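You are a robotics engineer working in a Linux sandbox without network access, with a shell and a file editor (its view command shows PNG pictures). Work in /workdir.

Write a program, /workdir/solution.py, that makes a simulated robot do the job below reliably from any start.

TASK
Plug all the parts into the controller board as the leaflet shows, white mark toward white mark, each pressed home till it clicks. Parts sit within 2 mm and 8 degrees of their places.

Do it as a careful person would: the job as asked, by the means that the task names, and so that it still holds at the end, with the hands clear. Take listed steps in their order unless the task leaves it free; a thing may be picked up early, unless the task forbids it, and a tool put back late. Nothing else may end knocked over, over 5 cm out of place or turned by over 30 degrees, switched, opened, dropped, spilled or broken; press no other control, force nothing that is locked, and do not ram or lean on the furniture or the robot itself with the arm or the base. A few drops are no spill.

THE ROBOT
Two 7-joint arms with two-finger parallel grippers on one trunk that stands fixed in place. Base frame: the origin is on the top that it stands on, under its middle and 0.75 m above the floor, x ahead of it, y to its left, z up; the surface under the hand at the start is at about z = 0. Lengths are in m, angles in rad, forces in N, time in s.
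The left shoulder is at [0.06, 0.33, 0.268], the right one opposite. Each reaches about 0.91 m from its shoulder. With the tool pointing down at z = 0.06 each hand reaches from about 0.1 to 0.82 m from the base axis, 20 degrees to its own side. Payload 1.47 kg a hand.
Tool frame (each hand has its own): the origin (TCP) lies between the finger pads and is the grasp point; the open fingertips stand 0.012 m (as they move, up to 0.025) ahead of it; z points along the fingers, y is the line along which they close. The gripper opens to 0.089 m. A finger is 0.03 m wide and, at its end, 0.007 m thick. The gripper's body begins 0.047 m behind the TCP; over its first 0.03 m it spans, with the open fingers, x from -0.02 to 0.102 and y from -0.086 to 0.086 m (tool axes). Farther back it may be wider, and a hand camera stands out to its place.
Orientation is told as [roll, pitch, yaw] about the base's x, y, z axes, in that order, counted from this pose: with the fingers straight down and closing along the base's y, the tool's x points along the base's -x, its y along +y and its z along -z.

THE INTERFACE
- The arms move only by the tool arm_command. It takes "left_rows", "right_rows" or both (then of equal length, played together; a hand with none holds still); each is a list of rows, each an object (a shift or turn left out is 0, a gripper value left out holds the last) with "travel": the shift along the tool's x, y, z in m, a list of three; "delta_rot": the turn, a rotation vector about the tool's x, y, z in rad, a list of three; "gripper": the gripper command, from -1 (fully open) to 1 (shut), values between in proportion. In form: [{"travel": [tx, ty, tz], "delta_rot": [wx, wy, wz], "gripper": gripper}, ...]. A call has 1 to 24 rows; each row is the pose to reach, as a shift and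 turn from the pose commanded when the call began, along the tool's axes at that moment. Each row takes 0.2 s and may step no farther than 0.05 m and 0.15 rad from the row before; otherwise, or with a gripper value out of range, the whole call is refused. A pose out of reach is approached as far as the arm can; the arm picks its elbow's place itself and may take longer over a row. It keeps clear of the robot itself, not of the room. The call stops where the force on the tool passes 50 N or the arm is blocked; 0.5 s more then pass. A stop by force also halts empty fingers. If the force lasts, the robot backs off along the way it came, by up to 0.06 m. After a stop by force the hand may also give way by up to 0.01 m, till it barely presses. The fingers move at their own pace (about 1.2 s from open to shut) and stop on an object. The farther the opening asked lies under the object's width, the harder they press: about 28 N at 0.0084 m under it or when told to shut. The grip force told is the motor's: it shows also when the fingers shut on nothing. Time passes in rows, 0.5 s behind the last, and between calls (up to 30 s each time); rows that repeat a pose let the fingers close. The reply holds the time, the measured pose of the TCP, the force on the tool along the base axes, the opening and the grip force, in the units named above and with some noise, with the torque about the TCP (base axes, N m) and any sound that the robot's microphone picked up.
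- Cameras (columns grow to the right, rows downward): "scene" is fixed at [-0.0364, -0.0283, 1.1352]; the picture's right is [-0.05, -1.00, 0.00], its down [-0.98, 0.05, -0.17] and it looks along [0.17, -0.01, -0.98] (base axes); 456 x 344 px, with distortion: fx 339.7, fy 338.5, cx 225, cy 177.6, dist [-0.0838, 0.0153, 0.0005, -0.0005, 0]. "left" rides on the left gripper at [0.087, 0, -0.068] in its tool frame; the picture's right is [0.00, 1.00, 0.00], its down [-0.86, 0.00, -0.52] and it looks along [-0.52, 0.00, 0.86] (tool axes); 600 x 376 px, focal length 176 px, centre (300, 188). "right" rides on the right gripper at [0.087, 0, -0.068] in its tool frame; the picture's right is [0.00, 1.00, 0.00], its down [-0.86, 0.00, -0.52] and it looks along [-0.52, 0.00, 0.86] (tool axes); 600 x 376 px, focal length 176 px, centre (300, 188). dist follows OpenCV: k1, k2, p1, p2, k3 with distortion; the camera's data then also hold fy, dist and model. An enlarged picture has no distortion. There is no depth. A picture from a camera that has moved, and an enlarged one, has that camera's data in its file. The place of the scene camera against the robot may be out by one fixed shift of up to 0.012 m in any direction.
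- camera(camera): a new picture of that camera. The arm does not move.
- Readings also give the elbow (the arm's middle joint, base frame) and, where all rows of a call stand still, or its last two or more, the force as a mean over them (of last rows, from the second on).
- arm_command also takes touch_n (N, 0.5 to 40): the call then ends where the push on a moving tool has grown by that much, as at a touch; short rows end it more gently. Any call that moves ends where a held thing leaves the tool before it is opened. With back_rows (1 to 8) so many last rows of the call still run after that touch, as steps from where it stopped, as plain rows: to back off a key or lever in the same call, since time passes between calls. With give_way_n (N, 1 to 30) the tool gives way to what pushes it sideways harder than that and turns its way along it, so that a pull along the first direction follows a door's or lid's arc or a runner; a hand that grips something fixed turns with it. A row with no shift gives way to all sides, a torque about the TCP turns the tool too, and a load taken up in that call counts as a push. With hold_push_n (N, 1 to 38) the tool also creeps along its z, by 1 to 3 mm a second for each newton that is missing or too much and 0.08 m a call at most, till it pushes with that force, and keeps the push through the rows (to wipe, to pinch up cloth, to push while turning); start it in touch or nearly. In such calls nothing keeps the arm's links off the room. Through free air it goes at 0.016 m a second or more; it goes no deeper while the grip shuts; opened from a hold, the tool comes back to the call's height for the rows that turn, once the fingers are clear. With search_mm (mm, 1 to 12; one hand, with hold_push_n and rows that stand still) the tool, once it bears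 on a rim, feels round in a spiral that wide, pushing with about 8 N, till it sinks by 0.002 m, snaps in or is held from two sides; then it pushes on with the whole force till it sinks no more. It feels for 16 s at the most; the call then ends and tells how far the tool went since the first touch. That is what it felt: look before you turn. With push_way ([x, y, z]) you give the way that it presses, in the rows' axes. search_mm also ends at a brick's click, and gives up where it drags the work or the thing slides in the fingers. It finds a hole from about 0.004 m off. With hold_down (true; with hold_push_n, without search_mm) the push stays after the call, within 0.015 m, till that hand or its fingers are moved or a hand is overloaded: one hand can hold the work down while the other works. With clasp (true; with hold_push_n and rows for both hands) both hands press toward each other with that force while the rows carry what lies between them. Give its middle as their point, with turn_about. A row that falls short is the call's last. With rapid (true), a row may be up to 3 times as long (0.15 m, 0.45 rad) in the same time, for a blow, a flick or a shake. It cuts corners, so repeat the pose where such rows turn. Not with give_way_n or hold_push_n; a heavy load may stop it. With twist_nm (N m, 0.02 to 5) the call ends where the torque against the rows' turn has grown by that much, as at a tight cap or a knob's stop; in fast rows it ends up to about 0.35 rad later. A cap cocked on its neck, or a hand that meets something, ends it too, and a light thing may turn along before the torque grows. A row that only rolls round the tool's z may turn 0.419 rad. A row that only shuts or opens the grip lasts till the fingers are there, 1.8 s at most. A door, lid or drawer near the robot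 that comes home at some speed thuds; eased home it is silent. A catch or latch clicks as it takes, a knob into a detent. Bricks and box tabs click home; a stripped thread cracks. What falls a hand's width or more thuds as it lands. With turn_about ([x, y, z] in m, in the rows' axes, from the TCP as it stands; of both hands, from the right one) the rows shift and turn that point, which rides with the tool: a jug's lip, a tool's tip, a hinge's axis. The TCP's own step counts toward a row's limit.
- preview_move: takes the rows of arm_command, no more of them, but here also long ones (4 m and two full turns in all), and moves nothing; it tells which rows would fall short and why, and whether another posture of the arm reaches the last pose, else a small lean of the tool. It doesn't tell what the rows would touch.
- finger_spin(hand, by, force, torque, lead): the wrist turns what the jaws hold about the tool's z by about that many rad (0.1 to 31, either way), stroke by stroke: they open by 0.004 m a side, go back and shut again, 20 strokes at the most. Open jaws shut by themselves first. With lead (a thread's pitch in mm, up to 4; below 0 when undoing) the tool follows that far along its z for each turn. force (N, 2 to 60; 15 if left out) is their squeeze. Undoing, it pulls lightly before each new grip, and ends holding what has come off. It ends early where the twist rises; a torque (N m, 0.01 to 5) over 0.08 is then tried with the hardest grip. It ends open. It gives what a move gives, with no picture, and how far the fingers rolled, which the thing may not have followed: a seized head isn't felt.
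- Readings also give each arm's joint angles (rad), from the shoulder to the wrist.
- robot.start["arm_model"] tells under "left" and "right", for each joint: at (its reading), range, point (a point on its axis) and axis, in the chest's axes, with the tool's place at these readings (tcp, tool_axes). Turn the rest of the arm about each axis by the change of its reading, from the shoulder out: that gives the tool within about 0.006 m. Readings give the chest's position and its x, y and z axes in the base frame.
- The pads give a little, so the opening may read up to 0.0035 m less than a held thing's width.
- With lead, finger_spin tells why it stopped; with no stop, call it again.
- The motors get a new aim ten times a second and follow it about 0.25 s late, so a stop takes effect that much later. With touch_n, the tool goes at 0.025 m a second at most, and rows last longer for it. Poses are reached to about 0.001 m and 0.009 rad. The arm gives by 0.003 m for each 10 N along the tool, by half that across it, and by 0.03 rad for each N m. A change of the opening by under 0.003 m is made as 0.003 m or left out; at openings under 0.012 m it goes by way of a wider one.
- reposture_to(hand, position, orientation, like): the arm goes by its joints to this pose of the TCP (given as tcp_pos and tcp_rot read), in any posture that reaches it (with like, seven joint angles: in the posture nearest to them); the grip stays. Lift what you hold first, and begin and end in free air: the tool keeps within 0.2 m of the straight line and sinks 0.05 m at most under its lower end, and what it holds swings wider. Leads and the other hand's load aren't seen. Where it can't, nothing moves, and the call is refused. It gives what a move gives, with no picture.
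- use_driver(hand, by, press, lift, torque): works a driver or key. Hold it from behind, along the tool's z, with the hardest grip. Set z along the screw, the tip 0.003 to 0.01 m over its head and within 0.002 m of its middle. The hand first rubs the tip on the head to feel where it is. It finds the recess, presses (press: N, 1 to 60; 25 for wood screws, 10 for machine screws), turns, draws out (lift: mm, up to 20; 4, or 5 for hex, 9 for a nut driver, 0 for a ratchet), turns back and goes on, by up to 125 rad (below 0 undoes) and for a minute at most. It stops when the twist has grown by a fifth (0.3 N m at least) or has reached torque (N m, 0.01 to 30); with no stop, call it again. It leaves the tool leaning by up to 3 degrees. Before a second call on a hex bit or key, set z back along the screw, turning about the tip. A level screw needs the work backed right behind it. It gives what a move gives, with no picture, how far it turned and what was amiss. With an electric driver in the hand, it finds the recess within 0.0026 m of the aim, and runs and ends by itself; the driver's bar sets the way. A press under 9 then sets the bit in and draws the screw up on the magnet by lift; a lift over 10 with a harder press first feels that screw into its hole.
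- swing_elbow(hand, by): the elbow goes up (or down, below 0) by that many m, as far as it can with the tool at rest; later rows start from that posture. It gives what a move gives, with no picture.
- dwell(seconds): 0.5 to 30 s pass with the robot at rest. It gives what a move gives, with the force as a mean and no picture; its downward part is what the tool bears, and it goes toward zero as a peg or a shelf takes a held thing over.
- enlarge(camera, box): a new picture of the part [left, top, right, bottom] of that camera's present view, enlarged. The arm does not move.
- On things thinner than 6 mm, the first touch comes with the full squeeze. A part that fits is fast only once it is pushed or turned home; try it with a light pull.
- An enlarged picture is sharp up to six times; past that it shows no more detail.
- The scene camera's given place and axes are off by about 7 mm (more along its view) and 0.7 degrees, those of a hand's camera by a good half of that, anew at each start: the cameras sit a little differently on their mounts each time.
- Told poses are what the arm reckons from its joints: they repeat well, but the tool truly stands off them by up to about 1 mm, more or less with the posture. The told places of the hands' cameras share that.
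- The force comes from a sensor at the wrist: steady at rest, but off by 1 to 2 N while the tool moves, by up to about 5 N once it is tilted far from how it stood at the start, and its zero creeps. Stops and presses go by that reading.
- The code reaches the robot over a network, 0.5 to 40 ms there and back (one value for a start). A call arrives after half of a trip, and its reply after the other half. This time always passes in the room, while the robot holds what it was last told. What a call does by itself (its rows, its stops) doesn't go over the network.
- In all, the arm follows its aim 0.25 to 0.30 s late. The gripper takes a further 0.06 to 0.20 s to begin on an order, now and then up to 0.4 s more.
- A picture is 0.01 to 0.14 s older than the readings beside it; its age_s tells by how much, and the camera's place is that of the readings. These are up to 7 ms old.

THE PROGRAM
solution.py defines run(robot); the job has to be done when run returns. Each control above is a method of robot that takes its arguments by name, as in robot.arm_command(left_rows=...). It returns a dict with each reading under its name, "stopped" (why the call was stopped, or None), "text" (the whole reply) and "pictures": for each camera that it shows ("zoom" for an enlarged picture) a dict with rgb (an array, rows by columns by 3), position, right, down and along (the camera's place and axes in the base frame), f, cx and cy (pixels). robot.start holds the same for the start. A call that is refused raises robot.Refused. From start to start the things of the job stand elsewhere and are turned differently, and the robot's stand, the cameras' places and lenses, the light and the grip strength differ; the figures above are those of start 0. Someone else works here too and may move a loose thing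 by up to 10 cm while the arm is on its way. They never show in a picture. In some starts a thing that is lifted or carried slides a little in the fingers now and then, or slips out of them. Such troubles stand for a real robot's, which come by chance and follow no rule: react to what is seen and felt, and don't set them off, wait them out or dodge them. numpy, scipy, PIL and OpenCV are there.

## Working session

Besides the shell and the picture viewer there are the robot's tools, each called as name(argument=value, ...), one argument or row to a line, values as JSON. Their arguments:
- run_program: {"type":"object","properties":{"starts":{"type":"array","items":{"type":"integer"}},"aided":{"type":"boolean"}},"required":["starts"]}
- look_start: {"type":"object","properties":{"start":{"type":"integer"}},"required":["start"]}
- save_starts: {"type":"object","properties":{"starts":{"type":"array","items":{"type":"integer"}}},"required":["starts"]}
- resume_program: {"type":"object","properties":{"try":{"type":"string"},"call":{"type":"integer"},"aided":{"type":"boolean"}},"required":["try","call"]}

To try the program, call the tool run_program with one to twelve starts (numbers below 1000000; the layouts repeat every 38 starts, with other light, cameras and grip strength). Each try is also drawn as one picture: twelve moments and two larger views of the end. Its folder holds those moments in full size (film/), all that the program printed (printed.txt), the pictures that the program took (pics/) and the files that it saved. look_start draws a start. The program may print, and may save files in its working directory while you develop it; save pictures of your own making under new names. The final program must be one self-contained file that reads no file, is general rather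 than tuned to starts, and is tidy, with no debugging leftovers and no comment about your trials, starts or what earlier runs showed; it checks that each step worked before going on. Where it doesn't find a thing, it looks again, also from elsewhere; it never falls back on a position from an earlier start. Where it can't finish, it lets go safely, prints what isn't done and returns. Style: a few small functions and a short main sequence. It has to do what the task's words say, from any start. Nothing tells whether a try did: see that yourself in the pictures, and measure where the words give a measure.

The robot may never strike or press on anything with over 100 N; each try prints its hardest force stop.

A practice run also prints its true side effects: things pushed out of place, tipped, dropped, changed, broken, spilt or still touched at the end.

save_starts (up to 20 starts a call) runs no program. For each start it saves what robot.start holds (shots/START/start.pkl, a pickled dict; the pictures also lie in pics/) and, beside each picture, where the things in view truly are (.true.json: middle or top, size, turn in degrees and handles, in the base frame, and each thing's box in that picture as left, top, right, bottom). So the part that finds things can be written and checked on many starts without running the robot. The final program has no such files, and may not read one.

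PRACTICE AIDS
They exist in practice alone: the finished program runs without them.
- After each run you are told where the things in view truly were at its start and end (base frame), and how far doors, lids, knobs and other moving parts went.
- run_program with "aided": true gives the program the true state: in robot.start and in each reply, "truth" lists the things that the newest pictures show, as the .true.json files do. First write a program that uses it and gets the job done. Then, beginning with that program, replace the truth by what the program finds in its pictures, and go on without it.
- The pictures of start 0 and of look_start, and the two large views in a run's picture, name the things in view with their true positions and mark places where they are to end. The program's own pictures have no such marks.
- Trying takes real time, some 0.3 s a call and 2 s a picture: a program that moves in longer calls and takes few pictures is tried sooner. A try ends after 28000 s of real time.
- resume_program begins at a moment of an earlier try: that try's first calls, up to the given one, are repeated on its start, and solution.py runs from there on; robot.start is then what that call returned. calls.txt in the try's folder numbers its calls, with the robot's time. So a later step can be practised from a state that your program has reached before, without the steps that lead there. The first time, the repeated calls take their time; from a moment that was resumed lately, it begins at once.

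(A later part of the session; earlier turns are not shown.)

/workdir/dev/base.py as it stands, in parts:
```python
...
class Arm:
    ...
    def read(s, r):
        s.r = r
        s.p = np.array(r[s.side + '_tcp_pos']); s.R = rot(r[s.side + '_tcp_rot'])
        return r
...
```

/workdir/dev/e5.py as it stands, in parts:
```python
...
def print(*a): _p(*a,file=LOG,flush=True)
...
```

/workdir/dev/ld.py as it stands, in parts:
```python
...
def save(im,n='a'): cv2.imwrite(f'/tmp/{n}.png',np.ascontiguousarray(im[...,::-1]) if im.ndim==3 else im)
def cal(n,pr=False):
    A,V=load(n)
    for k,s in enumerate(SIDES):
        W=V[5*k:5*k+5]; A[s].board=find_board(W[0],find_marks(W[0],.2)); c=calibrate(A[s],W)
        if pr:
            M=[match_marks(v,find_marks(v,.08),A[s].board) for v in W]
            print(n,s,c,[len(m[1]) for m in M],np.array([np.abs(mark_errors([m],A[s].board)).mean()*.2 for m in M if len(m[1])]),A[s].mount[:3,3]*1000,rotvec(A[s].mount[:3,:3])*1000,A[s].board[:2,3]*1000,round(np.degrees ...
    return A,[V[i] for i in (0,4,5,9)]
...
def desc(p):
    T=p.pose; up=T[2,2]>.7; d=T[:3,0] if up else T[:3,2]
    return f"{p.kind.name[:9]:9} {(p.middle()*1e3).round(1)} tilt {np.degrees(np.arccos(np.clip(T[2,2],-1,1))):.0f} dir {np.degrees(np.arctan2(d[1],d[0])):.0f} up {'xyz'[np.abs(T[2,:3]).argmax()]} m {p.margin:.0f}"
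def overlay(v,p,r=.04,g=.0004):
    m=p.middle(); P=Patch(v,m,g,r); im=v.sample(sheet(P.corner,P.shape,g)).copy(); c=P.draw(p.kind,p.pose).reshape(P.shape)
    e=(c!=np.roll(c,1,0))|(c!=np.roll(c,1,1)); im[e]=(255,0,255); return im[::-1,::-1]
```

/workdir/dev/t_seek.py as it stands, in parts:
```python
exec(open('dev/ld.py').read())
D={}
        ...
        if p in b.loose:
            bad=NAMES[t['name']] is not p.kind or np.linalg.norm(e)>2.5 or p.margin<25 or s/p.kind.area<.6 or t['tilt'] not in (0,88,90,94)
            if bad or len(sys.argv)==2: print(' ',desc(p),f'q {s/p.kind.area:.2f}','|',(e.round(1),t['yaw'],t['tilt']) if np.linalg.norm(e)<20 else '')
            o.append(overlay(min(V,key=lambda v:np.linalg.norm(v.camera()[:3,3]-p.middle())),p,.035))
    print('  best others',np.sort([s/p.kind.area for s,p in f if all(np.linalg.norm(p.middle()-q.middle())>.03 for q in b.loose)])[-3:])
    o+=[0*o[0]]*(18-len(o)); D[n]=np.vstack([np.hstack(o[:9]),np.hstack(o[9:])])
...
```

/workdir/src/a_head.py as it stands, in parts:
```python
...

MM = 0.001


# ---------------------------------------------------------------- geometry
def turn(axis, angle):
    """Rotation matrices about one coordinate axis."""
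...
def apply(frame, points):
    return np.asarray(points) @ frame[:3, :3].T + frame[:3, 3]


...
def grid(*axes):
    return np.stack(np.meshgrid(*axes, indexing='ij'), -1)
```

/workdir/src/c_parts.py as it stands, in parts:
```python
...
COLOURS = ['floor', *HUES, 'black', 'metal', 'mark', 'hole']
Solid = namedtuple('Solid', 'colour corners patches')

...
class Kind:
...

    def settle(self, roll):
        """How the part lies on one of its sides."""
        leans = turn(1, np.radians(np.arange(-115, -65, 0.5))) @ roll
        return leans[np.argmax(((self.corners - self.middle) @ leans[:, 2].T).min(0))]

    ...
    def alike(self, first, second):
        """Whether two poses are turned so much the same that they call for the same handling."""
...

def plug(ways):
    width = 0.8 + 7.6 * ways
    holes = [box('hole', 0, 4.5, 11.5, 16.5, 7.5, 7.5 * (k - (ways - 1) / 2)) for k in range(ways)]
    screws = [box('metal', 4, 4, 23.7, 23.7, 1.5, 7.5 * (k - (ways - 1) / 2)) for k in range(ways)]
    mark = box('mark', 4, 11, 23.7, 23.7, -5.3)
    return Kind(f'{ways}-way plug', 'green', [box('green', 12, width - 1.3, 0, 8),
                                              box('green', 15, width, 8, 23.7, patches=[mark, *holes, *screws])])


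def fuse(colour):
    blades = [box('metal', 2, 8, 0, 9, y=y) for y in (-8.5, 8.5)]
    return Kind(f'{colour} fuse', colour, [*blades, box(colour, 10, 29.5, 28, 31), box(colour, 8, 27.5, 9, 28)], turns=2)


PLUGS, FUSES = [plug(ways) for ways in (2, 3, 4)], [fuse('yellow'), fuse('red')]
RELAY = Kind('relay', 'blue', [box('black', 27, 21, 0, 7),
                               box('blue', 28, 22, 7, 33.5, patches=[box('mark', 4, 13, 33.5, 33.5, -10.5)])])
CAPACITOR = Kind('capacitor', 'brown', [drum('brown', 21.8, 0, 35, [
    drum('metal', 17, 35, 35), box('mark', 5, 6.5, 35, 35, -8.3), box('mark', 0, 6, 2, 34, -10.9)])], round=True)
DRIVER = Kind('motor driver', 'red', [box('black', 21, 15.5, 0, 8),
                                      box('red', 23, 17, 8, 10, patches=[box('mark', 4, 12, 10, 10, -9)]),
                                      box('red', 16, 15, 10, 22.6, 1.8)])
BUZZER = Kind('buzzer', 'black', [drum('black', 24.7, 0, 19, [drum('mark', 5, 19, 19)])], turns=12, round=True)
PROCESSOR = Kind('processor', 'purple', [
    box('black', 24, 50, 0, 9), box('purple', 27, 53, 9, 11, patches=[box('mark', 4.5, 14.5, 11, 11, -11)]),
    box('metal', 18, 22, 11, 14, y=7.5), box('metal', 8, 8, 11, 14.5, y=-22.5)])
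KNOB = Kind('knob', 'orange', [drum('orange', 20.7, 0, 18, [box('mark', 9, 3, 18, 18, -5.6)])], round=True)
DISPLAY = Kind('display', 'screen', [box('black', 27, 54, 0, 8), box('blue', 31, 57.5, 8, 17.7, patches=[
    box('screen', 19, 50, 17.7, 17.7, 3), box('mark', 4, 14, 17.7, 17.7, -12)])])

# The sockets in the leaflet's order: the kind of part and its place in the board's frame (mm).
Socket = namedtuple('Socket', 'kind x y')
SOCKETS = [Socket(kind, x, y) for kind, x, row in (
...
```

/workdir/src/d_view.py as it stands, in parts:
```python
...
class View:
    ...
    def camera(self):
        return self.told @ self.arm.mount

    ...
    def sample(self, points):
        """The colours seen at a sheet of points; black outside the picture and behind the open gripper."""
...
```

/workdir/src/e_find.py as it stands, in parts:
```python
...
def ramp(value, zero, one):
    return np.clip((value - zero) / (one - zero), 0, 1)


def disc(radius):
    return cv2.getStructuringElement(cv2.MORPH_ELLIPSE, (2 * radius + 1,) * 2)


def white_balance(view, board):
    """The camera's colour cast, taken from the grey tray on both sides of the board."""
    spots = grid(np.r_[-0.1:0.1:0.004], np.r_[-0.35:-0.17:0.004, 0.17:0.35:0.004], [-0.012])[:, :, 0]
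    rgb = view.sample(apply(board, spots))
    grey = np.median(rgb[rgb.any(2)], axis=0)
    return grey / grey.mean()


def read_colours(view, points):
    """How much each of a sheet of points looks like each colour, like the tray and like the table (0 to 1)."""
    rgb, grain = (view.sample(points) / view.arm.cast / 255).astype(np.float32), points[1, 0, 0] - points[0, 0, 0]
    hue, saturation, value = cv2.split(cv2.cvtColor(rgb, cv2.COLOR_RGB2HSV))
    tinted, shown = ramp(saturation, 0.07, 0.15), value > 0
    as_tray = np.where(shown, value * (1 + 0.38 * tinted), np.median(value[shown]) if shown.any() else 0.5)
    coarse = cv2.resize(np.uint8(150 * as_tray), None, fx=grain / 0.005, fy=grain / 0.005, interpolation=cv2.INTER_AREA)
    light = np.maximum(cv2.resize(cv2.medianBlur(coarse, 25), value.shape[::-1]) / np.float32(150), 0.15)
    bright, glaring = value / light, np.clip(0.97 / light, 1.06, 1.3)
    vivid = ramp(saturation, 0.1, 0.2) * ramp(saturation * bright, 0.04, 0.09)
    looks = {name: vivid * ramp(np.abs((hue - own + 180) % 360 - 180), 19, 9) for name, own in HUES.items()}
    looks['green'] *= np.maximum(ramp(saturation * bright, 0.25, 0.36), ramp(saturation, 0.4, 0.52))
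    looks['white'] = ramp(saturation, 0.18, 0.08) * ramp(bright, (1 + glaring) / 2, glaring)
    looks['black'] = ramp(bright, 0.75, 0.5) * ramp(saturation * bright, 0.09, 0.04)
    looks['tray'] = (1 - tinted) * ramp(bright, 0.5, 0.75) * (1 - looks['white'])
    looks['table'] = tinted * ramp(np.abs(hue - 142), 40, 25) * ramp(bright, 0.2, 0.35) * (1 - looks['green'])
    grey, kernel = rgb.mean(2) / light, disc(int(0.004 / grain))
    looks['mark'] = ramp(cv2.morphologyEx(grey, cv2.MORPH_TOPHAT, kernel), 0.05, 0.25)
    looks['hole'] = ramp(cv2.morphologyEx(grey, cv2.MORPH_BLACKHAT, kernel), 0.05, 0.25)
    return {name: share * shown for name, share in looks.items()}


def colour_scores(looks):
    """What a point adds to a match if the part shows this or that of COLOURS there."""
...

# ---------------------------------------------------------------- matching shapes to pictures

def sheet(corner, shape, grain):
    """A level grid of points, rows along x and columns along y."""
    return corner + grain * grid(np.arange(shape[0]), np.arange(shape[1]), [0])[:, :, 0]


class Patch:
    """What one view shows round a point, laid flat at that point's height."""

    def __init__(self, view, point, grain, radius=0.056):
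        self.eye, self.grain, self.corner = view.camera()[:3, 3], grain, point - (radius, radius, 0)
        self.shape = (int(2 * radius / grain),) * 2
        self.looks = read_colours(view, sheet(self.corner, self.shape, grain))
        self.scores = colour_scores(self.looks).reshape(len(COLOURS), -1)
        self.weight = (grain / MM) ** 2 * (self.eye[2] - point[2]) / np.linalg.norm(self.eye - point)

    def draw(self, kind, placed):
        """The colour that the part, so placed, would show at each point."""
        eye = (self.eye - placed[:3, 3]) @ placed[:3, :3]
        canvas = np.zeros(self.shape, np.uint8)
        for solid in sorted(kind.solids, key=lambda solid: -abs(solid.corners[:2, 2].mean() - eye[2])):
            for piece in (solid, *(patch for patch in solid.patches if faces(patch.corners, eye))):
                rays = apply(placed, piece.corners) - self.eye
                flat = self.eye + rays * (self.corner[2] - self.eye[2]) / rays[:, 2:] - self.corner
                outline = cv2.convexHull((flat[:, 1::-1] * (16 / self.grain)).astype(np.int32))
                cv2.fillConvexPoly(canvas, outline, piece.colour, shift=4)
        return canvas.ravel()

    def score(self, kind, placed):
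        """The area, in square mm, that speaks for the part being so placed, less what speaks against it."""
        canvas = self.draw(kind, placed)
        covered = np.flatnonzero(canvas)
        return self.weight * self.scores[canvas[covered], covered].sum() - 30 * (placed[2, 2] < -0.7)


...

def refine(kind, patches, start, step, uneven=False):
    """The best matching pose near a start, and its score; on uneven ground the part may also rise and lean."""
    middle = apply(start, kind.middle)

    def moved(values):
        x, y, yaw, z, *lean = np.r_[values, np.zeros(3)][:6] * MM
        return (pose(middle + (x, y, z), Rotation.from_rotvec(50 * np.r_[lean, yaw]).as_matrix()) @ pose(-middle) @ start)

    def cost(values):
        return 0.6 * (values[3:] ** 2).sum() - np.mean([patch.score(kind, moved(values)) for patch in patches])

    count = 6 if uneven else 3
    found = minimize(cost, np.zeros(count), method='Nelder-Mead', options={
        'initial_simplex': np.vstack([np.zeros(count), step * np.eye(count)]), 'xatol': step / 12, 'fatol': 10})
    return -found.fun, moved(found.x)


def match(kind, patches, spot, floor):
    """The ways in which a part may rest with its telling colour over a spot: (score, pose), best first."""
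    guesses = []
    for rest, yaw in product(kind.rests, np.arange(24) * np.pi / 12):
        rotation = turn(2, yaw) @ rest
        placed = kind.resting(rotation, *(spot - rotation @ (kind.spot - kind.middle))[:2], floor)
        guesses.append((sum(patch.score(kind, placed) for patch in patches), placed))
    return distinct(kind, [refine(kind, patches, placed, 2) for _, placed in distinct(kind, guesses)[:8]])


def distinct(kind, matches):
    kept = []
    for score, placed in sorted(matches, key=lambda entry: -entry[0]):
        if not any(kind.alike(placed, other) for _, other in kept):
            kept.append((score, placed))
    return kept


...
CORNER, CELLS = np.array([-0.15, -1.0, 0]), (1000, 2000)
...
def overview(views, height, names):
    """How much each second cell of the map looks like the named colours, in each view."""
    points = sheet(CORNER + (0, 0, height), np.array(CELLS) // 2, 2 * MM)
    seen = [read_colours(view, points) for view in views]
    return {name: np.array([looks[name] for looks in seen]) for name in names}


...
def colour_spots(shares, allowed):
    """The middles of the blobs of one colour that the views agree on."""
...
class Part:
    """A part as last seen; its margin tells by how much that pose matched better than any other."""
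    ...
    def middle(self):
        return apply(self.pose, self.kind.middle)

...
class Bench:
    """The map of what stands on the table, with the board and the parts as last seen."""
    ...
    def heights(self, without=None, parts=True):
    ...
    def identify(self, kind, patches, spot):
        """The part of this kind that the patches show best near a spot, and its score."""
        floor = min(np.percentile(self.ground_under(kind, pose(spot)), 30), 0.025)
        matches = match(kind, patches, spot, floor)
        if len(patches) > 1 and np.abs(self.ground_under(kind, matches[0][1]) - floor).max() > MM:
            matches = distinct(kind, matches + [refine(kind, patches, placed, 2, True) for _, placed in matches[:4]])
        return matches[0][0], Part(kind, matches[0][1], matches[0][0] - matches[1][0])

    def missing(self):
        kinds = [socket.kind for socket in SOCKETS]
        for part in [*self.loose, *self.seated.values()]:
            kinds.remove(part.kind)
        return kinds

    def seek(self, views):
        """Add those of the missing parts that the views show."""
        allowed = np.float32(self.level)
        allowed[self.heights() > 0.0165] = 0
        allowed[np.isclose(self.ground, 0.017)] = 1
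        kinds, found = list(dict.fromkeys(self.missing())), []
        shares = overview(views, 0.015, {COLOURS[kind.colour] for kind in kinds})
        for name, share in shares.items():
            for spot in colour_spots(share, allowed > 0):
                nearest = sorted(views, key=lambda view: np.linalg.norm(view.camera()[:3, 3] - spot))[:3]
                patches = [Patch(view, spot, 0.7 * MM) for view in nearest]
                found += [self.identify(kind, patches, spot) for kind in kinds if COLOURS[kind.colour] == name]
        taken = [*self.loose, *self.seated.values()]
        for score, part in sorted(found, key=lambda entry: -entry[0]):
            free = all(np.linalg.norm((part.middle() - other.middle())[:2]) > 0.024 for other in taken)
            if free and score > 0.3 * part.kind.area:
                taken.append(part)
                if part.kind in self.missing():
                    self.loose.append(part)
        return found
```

View /tmp/c.png

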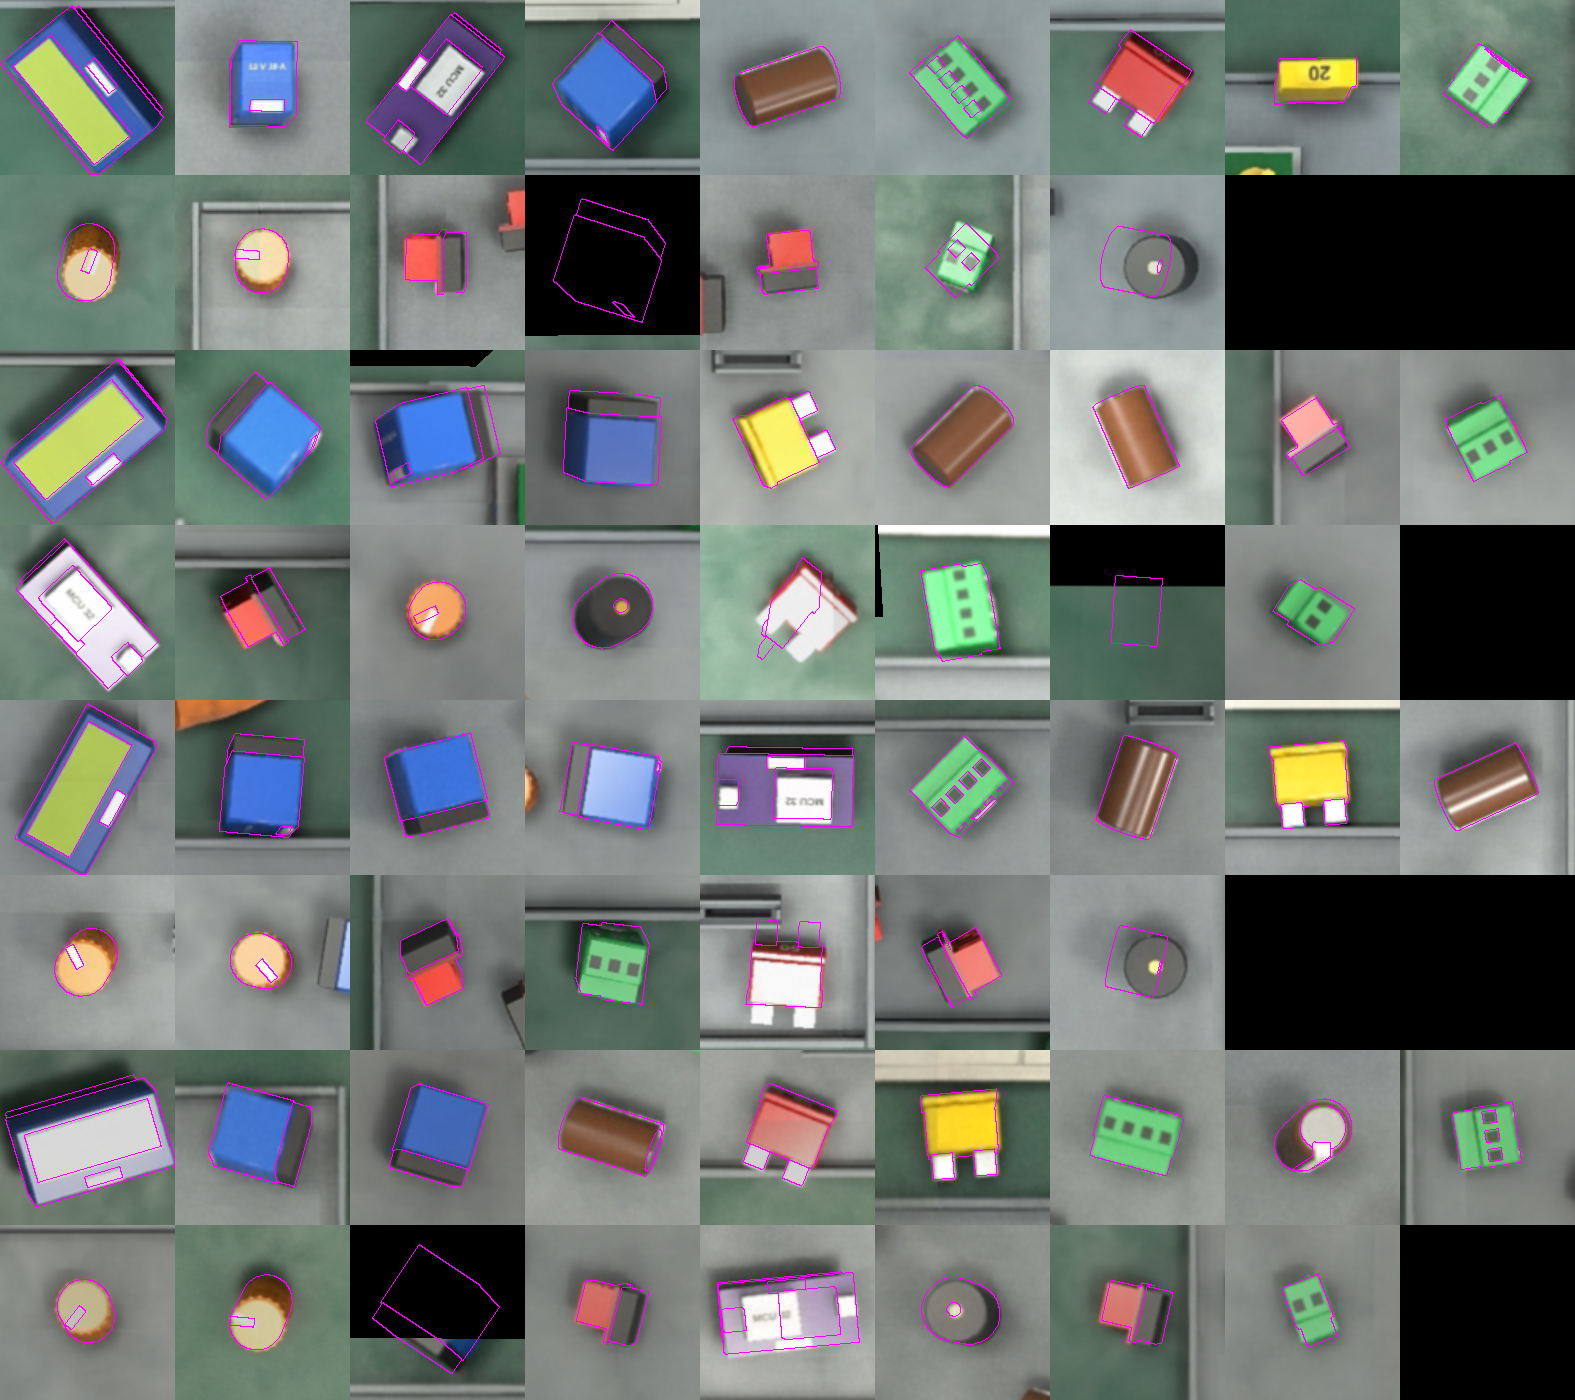

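```bash
cd /workdir && python3 - <<'E'
s=open('src/c_parts.py').read()
a=s.index("Solid = namedtuple"); b=s.index("    def settle")
s=s[:a]+'''Face = namedtuple('Face', 'colour corners normal')


def box(colour, depth, width, low, high, x=0, y=0):
    """The faces of a box; one of no depth or height is a patch on another's face."""
    corners = MM * grid([x - depth / 2, x + depth / 2], [y - width / 2, y + width / 2], [low, high])
    sides = [(2, 1)] if low == high else [(0, int(x > 0))] if depth == 0 else product(range(3), (0, 1))
    return [Face(colour, corners.take(end, axis).reshape(4, 3)[[0, 1, 3, 2]], (2 * end - 1) * np.eye(3)[axis])
            for axis, end in sides]


def drum(colour, diameter, low, high):
    """The mantle, which has no one normal, and the ends of a cylinder; one of no height is a round patch."""
    ring = turn(2, np.arange(24) * np.pi / 12)[:, :, 0] * diameter / 2
    foot, top = MM * (ring + (0, 0, low)), MM * (ring + (0, 0, high))
    faces = [Face(colour, np.vstack([foot, top]), np.zeros(3)), Face(colour, foot, -UP), Face(colour, top, UP)]
    return faces[2:] if low == high else faces


class Kind:
    """A kind of part: its telling colour, its solids as lists of faces, and how many turns of it look alike."""

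    def __init__(self, name, colour, solids, turns=1, round=False):
        self.name, self.colour, self.solids, self.turns, self.round = name, colour, solids, turns, round
        self.faces = [face for solid in solids for face in solid]
        self.corners = np.vstack([face.corners for face in self.faces])
        self.ends = np.cumsum([0] + [len(face.corners) for face in self.faces])
        self.normals = np.array([face.normal for face in self.faces])
        self.levels = np.array([solid[0].corners[:, 2].mean() for solid in solids for _ in solid])
        self.colours = np.array([0] + [COLOURS.index(face.colour) for face in self.faces])
        self.size = np.ptp(self.corners, axis=0)
        self.middle, self.area = self.size * UP / 2, (self.size / MM).prod() ** (2 / 3)
        self.spot = np.vstack([face.corners for face in self.faces if face.colour == colour]).mean(0)
        sides = [0] if round else np.arange(4 // turns) * np.pi / 2
        self.rests = [np.eye(3), *(self.settle(turn(2, side)) for side in sides), turn(1, np.pi)]

'''+s[b:]
a=s.index("def plug("); b=s.index("# The sockets in")
s=s[:a]+'''def plug(ways):
    width = 0.8 + 7.6 * ways
    body = box('green', 15, width, 8, 23.7) + box('mark', 4, 11, 23.7, 23.7, -5.3)
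    for y in 7.5 * (np.arange(ways) - (ways - 1) / 2):
        body += box('hole', 0, 4.4, 11.8, 16.6, 7.5, y) + box('metal', 4, 4, 23.7, 23.7, 1.5, y)
    return Kind(f'{ways}-way plug', 'green', [box('green', 12, width - 1.3, 0, 8), body])


def fuse(colour):
    blades = [box('metal', 2, 8, 0, 9, y=y) for y in (-8.5, 8.5)]
    return Kind(f'{colour} fuse', colour, [*blades, box(colour, 8, 27.5, 9, 28), box(colour, 10, 29.5, 28, 31)], turns=2)


PLUGS, FUSES = [plug(ways) for ways in (2, 3, 4)], [fuse('yellow'), fuse('red')]
RELAY = Kind('relay', 'blue', [
    box('black', 27, 21, 0, 7), box('blue', 28, 22, 7, 33.5) + box('mark', 4, 13, 33.5, 33.5, -10.5)])
CAPACITOR = Kind('capacitor', 'brown', [
    drum('brown', 21.8, 0, 35) + drum('metal', 17, 35, 35) + box('mark', 5, 6.5, 35, 35, -8.3)
    + box('mark', 0, 6, 2, 34, -10.9)], round=True)
DRIVER = Kind('motor driver', 'red', [
    box('black', 21, 15.5, 0, 8), box('red', 23, 17, 8, 10) + box('mark', 4, 12, 10, 10, -9),
    box('red', 16, 15, 10, 22.6, 1.8)])
BUZZER = Kind('buzzer', 'black', [drum('black', 24.7, 0, 19) + drum('mark', 5, 19, 19)], turns=12, round=True)
PROCESSOR = Kind('processor', 'purple', [
    box('black', 24, 50, 0, 9), box('purple', 27, 53, 9, 11) + box('mark', 4.5, 14.5, 11, 11, -11),
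    box('metal', 18, 22, 11, 14, y=7.5), box('metal', 8, 8, 11, 14.5, y=-22.5)])
KNOB = Kind('knob', 'orange', [drum('orange', 20.7, 0, 18) + box('mark', 9, 3, 18, 18, -5.6)], round=True)
DISPLAY = Kind('display', 'screen', [
    box('black', 27, 54, 0, 8),
    box('blue', 31, 57.5, 8, 17.7) + box('screen', 19, 50, 17.7, 17.7, 3) + box('mark', 4, 14, 17.7, 17.7, -12)])

'''+s[b:]
open('src/c_parts.py','w').write(s)
s=open('src/a_head.py').read().replace("MM = 0.001\n","MM = 0.001\nUP = np.array([0, 0, 1.0])\n"); open('src/a_head.py','w').write(s)
s=open('src/e_find.py').read()
s=s.replace('''def read_colours(view, points):
    """How much each of a sheet of points looks like each colour, like the tray and like the table (0 to 1)."""
    rgb, grain = (view.sample(points) / view.arm.cast / 255).astype(np.float32), points[1, 0, 0] - points[0, 0, 0]
''','''def read_colours(rgb, grain):
    """How much each point of a flat picture looks like each colour, like the tray and like the table (0 to 1)."""
''')
s=s.replace('''    grey, kernel = rgb.mean(2) / light, disc(int(0.004 / grain))
    looks['mark'] = ramp(cv2.morphologyEx(grey, cv2.MORPH_TOPHAT, kernel), 0.05, 0.25)
    looks['hole'] = ramp(cv2.morphologyEx(grey, cv2.MORPH_BLACKHAT, kernel), 0.05, 0.25)
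''','''    for name, channel, operation in ('mark', rgb.min(2), cv2.MORPH_TOPHAT), ('hole', value, cv2.MORPH_BLACKHAT):
        looks[name] = ramp(cv2.morphologyEx(channel / light, operation, disc(int(0.0045 / grain))), 0.05, 0.25)
''')
s=s.replace("looks['black'] = ramp(bright, 0.75, 0.5)","looks['black'] = ramp(bright, 0.85, 0.55)").replace("(1 - tinted) * ramp(bright, 0.5, 0.75) * (1 - looks['white'])","(1 - tinted) * ramp(bright, 0.55, 0.85) * (1 - looks['white'])")
s=s.replace("np.clip(0.97 / light, 1.06, 1.3)","np.clip(0.95 / light, 1.06, 1.25)")
s=s.replace('''# ---------------------------------------------------------------- matching shapes''','''def edge_scores(rgb, grain):
    """What an outline adds to a match where it passes between two rows, and between two columns."""
    smooth = np.sqrt(cv2.GaussianBlur(rgb, (0, 0), max(0.3 * MM / grain, 0.6)))
    steps = np.array([np.abs(np.roll(smooth, -1, axis) - smooth).max(2) for axis in (0, 1)]) * MM / grain
    shown = cv2.erode(np.uint8(rgb.any(2)), disc(3))
    return (steps / (np.hypot(*steps) + 0.05) - 0.2) * shown * 4 * MM / grain


# ---------------------------------------------------------------- matching shapes''')
a=s.index("class Patch"); b=s.index("def refine")
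s=s[:a]+'''def flatten(view, corner, shape, grain):
    """A view laid flat on a level sheet, freed of its colour cast."""
    return (view.sample(sheet(corner, shape, grain)) / view.arm.cast / 255).astype(np.float32)


class Patch:
    """What one view shows round a point, laid flat at that point's height."""

    def __init__(self, view, point, grain, radius=0.056):
        self.eye, self.grain, self.corner = view.camera()[:3, 3], grain, point - (radius, radius, 0)
        self.shape = (int(2 * radius / grain),) * 2
        rgb = flatten(view, self.corner, self.shape, grain)
        self.areas, self.edges = colour_scores(read_colours(rgb, grain)), edge_scores(rgb, grain)
        self.weight = (grain / MM) ** 2 * (self.eye[2] - point[2]) / np.linalg.norm(self.eye - point)

    def draw(self, kind, placed):
        """The number of the face that the part, so placed, shows at each point of a window, and that window."""
        rays = apply(placed, kind.corners) - self.eye
        flat = (self.eye + rays * (self.corner[2] - self.eye[2]) / rays[:, 2:] - self.corner)[:, :2] / self.grain
        low, high = np.clip([flat.min(0) - 2, flat.max(0) + 3], [[0], [1]], [[self.shape[0] - 1], [self.shape[0]]]).astype(int)
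        canvas, flat = np.zeros(high - low, np.uint8), ((flat - low)[:, ::-1] * 16).astype(np.int32)
        eye = (self.eye - placed[:3, 3]) @ placed[:3, :3]
        facing = ((eye - kind.corners[kind.ends[:-1]]) * kind.normals).sum(1) >= 0
        for face in np.argsort(-np.abs(kind.levels - eye[2]), kind='stable'):
            if facing[face]:
                outline = cv2.convexHull(flat[kind.ends[face]:kind.ends[face + 1]])
                cv2.fillConvexPoly(canvas, outline, int(face) + 1, shift=4)
        return canvas, (slice(None), slice(low[0], high[0]), slice(low[1], high[1]))

    def score(self, kind, placed):
        """What speaks for the part being so placed, less what speaks against it, in square mm."""
        canvas, window = self.draw(kind, placed)
        across, along = self.edges[window]
        total = (np.take_along_axis(self.areas[window], kind.colours[canvas][None], 0).sum()
                 + across[:-1][canvas[1:] != canvas[:-1]].sum() + along[:, :-1][canvas[:, 1:] != canvas[:, :-1]].sum())
        return self.weight * total - 30 * (placed[2, 2] < -0.7)


'''+s[b:]
s=s.replace('''    points = sheet(CORNER + (0, 0, height), np.array(CELLS) // 2, 2 * MM)
    seen = [read_colours(view, points) for view in views]''','''    seen = [read_colours(flatten(view, CORNER + height * UP, np.array(CELLS) // 2, 2 * MM), 2 * MM) for view in views]''')
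a=s.index("    def seek")
s=s[:a]+'''    def seek(self, views):
        """Add those of the missing parts that two or more of the views show and none denies."""
        allowed = self.level & (self.heights() - self.ground < 0.002)
        kinds, found = list(dict.fromkeys(self.missing())), []
        for colour, shares in overview(views, 0.015, {kind.colour for kind in kinds}).items():
            for spot in colour_spots(shares, allowed):
                clear = [view for view in views if view.sample(sheet(spot - (0.01, 0.01, 0), (2, 2), 0.02)).any(2).all()]
                clear.sort(key=lambda view: np.linalg.norm(view.camera()[:3, 3] - spot))
                patches = [Patch(view, spot, 0.7 * MM) for view in clear[:3]]
                for kind in kinds if len(patches) > 1 else []:
                    if kind.colour == colour:
                        score, part = self.identify(kind, patches, spot)
                        part.each = np.array([patch.score(kind, part.pose) / kind.area for patch in patches])
                        found.append((score, part))
        taken = [*self.loose, *self.seated.values()]
        for score, part in sorted(found, key=lambda entry: -entry[0]):
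            free = all(np.linalg.norm((part.middle() - other.middle())[:2]) > 0.024 for other in taken)
            if free and score > 0.5 * part.kind.area and part.each.min() > -0.1:
                taken.append(part)
                if part.kind in self.missing():
                    self.loose.append(part)
        return found


'''
open('src/e_find.py','w').write(s)
s=open('dev/ld.py').read()
s=s.replace("c=P.draw(p.kind,p.pose).reshape(P.shape)","c=np.zeros(P.shape,'u1'); d,w=P.draw(p.kind,p.pose); c[w[1:]]=d")
s=s.replace("im[e]=(255,0,255)","im[e]=im[e]//2+(127,0,127)")
open('dev/ld.py','w').write(s)
s=open('dev/t_seek.py').read()
s=s.replace("f'q {s/p.kind.area:.2f}'","p.each").replace("np.linalg.norm(e)>2.5 or p.margin<25 or s/p.kind.area<.6","np.linalg.norm(e)>3 or p.margin<15 or s/p.kind.area<.8")
a=s.index("    print('  best others'"); b=s.index("    o+=[0")
s=s[:a]+"    print('  others',[(p.kind.name,(p.middle()[:2]*1e3).round(),p.each) for s,p in f if s>.45*p.kind.area and all(np.linalg.norm(p.middle()-q.middle())>.03 for q in b.loose)][:4])\n"+s[b:]
open('dev/t_seek.py','w').write(s)
E
(OMP_NUM_THREADS=1 python3 dev/t_seek.py 1 7 10 19 28 30) | sed 's/array//g'
```

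```text
START 1 15 51 []
  capacitor [ 142.3 -450.2   10.9] tilt 90 dir 143 up x m 8 [1.25 1.24 1.16] | 
  buzzer    [ 403.7 -354.    17.3] tilt 90 dir -84 up x m 19 [0.26 1.26 1.3 ] | (([-0.3,  2. ,  2.3]), 94.0, 0)
  motor dri [209.6 380.1  16.3] tilt 0 dir 47 up z m 5 [0.95 0.96 0.79] | (([-1.4,  0.1,  3.3]), 136.0, 94)
  others [('knob', ([660., 417.]), ([-0.82,  1.19,  1.12])), ('capacitor', ([646., 402.]), ([-1.03,  1.27,  1.24])), ('capacitor', ([647., 402.]), ([-1.03,  1.28,  1.24])), ('capacitor', ([654., 404.]), ([-1.06,  1.27,  1.25]))]
START 7 17 53 ['capacitor']
  display   [ 158.4 -110.1    8.8] tilt 0 dir 129 up z m 623 [2.23 1.38 1.68] | (([-0.6,  1.9, -1.2]), 39.0, 7)
  yellow fu [ 461.7 -336.8   17.8] tilt 2 dir -180 up z m 183 [1.85 1.7  1.73] | (([ 0.7,  1.2, -3.2]), 91.0, 0)
  knob      [443.3 212.2  14. ] tilt 0 dir -101 up z m 84 [1.6  1.42 1.9 ] | 
  motor dri [271.6 217.5  16.3] tilt 0 dir -90 up z m 7 [1.01 0.94 0.74] | (([2.6, 0.5, 3.3]), 91.0, 94)
  buzzer    [ 304.6 -455.5   17.3] tilt 90 dir 86 up x m 15 [0.01 0.91 0.72] | (([0.6, 3.5, 2.3]), 46.0, 0)
  others [('knob', ([621., 221.]), ([-0.79,  1.23,  1.15])), ('knob', ([645., 226.]), ([-0.8 ,  1.18,  1.19])), ('knob', ([619., 226.]), ([-0.78,  1.22,  1.16])), ('knob', ([ 192., -647.]), ([1.33, 1.55]))]
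START 10 15 51 []
  display   [161.7 166.9   8.8] tilt 0 dir 40 up z m 747 [2.31 1.75 1.69] | 
  motor dri [328.7 620.1  13.6] tilt 94 dir 28 up y m 202 [0.93 1.78 1.86] | (([ 0.7, -3.9,  0.6]), 35.0, 94)
  others [('knob', ([642., 618.]), ([-0.81,  1.19,  1.18])), ('knob', ([648., 617.]), ([-0.8 ,  1.19,  1.17])), ('knob', ([672., 574.]), ([-0.82,  1.25,  1.18])), ('yellow fuse', ([564., 847.]), ([0.54, 0.44]))]
START 19 17 55 []
  yellow fu [ 435.7 -135.2    6.4] tilt 94 dir 4 up x m 398 [2.96 2.64 2.52] | (([-1.3, -0.2, -0.6]), 95.0, 96)
  red fuse  [ 165.2 -464.     9.3] tilt 90 dir -5 up x m 307 [1.96 2.45 1.21] | 
  knob      [ 187.6 -393.9   14. ] tilt 0 dir -149 up z m 85 [1.84 1.9  1.73] | 
  buzzer    [ 308.6 -461.1   17.3] tilt 90 dir -90 up x m 23 [0.25 0.75 0.93] | (([-0.4,  2.9,  2.3]), -55.0, 0)
  others [('knob', ([678., 270.]), ([-0.38,  1.19,  1.15])), ('knob', ([678., 321.]), ([-0.36,  1.17,  1.16])), ('knob', ([605., 298.]), ([-0.82,  1.19,  1.07])), ('buzzer', ([ 195., -441.]), ([0.45, 0.59, 0.5 ]))]
START 28 15 50 ['4-way plug']
  red fuse  [ 207.2 -522.1    9.7] tilt 92 dir -21 up x m 257 [2.53 2.52 1.88] | (([ 1.2, -0.1, -1.3]), 68.0, 93)
  3-way plu [ 372.1 -539.    12.5] tilt 90 dir -16 up x m 150 [2.11 2.23 1.76] | (([ 1.1,  4. , -0.5]), 75.0, 90)
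  knob      [ 119.7 -496.3    9. ] tilt 0 dir -108 up z m 42 [1.46 1.8  1.62] | 
  motor dri [301.9 160.5  16.3] tilt 0 dir -12 up z m 23 [1.13 0.92 0.66] | (([1.9, 4.5, 3.3]), 76.0, 94)
  others [('2-way plug', ([330., 207.]), ([1.87, 1.91, 1.36])), ('3-way plug', ([327., 207.]), ([2.13, 2.26, 1.58])), ('4-way plug', ([330., 207.]), ([1.58, 1.64, 0.96]))]
START 30 16 52 []
  yellow fu [ 487.3 -218.9    7.5] tilt 100 dir 32 up x m 235 [2.52 2.25 1.94] | (([-0.7,  1.1, -1.5]), 122.0, 103)
  capacitor [ 302.9 -550.1   15.9] tilt 90 dir 11 up x m 3 [1.49 1.37 1.38] | (([-0.1,  0.9, -0.1]), -79.0, 90)
  3-way plu [208.8 122.2  10.1] tilt 91 dir 8 up x m 228 [2.34 2.11 1.74] | (([-0.2,  1.2, -2.9]), 98.0, 90)
  capacitor [ 403.5 -374.7   15.9] tilt 90 dir 0 up x m 1 [1.42 1.36 1.07] | (([-0.5,  1.3, -0.1]), 91.0, 90)
  knob      [397.6 140.1  14. ] tilt 0 dir 13 up z m 110 [1.73 1.76 1.63] | 
  motor dri [283.3 129.8  16.3] tilt 0 dir -13 up z m 11 [0.96 1.11 0.7 ] | (([2.3, 4.8, 3.3]), 75.0, 94)
  others []
```

```bash
cd /workdir && python3 - <<'E'
s=open('src/e_find.py').read()
s=s.replace('''    def score(self, kind, placed):
        """What speaks for the part being so placed, less what speaks against it, in square mm."""
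        canvas, window = self.draw(kind, placed)
        across, along = self.edges[window]
        total = (np.take_along_axis(self.areas[window], kind.colours[canvas][None], 0).sum()
                 + across[:-1][canvas[1:] != canvas[:-1]].sum() + along[:, :-1][canvas[:, 1:] != canvas[:, :-1]].sum())
''','''    def score(self, kind, placed, edges=True):
        """What speaks for the part being so placed, less what speaks against it, in square mm."""
        canvas, window = self.draw(kind, placed)
        total = np.take_along_axis(self.areas[window], kind.colours[canvas][None], 0).sum()
        if edges:
            across, along = self.edges[window]
            total += across[:-1][canvas[1:] != canvas[:-1]].sum() + along[:, :-1][canvas[:, 1:] != canvas[:, :-1]].sum()
''')
s=s.replace("def refine(kind, patches, start, step, uneven=False):","def refine(kind, patches, start, step, uneven=False, edges=True):").replace("np.mean([patch.score(kind, moved(values)) for","np.mean([patch.score(kind, moved(values), edges) for")
s=s.replace("'xatol': step / 12","'xatol': step / 10")
s=s.replace('''        guesses.append((sum(patch.score(kind, placed) for patch in patches), placed))
    return distinct(kind, [refine(kind, patches, placed, 2) for _, placed in distinct(kind, guesses)[:8]])
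''','''        guesses.append((sum(patch.score(kind, placed, False) for patch in patches), placed))
    rough = [refine(kind, patches, placed, 4, edges=False) for _, placed in distinct(kind, guesses)[:12]]
    return distinct(kind, [refine(kind, patches, placed, 1.5) for _, placed in distinct(kind, rough)[:6]])
''')
open('src/e_find.py','w').write(s)
E
cat > /tmp/t3.py <<'E'
exec(open('dev/ld.py').read())
o=[]
for n,name,c in ((1,BUZZER,(.404,-.356)),(28,DRIVER,(.3,.156)),(7,CAPACITOR,(.19,-.653)),(28,PLUGS[2],(.371,-.543))):
    A,V=cal(n); B=A['right'].board
    for a in A.values(): a.cast=white_balance([v for v in V if v.arm is a][0],B)
    b=Bench(V,B); c=np.r_[c,.015]
    spot=min(colour_spots(overview(V,.015,[name.colour])[name.colour],b.level),key=lambda s:np.linalg.norm(s-c)); print((spot-c)*1e3)
    W=sorted(V,key=lambda v:np.linalg.norm(v.camera()[:3,3]-spot))[:3]; P=[Patch(v,spot,.0007) for v in W]
    M=match(name,P,spot,.005 if n!=7 else 0)
    for s,T in M[:4]: print(round(s),round(np.mean([p.score(name,T,False) for p in P])),desc(Part(name,T,0)))
    p=Part(name,M[0][1],0); r=[overlay(v,p,.035) for v in W]
    for q in P: 
        r+=[np.dstack([cv2.resize(np.uint8(np.clip(x,0,1)*255)[30:130,30:130],(175,175))[::-1,::-1]]*3) for x in (q.areas[COLOURS.index(name.colour)]*.5+.5,q.edges.sum(0)/5+.4)]
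    o.append(np.hstack(r))
save(np.vstack(o))
E
python3 /tmp/t3.py
```

```text
[0.3  7.09 0.  ]
533 407 buzzer    [ 403.9 -355.7   14.5] tilt 180 dir 9 up z m 0
482 409 buzzer    [ 403.8 -354.    17.4] tilt 90 dir -84 up x m 0
460 390 buzzer    [ 403.9 -354.1   17.4] tilt 90 dir 99 up x m 0
415 369 buzzer    [ 402.5 -355.6   17.4] tilt 90 dir -15 up x m 0
[3.37 5.24 0.  ]
570 387 motor dri [302.6 155.   13.4] tilt 94 dir 70 up y m 0
383 248 motor dri [301.8 160.4  16.3] tilt 0 dir -12 up z m 0
366 242 motor dri [304.3 157.6  16.3] tilt 0 dir -90 up z m 0
354 240 motor dri [305.2 159.4  16.3] tilt 0 dir 163 up z m 0
[-107.55  116.17    0.  ]
266 203 capacitor [  77.6 -543.2   17.5] tilt 180 dir -29 up z m 0
258 232 capacitor [  77.7 -545.3   10.9] tilt 90 dir -108 up x m 0
219 184 capacitor [  77.9 -542.9   17.5] tilt 0 dir 148 up z m 0
217 178 capacitor [  77.4 -543.2   17.5] tilt 0 dir 86 up z m 0
[1.   6.22 0.  ]
1007 753 4-way plu [ 371.2 -542.3   12.5] tilt 90 dir -16 up x m 0
788 582 4-way plu [ 371.2 -542.1   12.5] tilt 90 dir 167 up x m 0
550 501 4-way plu [ 372.1 -540.8   12.5] tilt 90 dir -87 up x m 0
514 444 4-way plu [ 371.6 -538.6   20.6] tilt 90 dir -12 up y m 0
```

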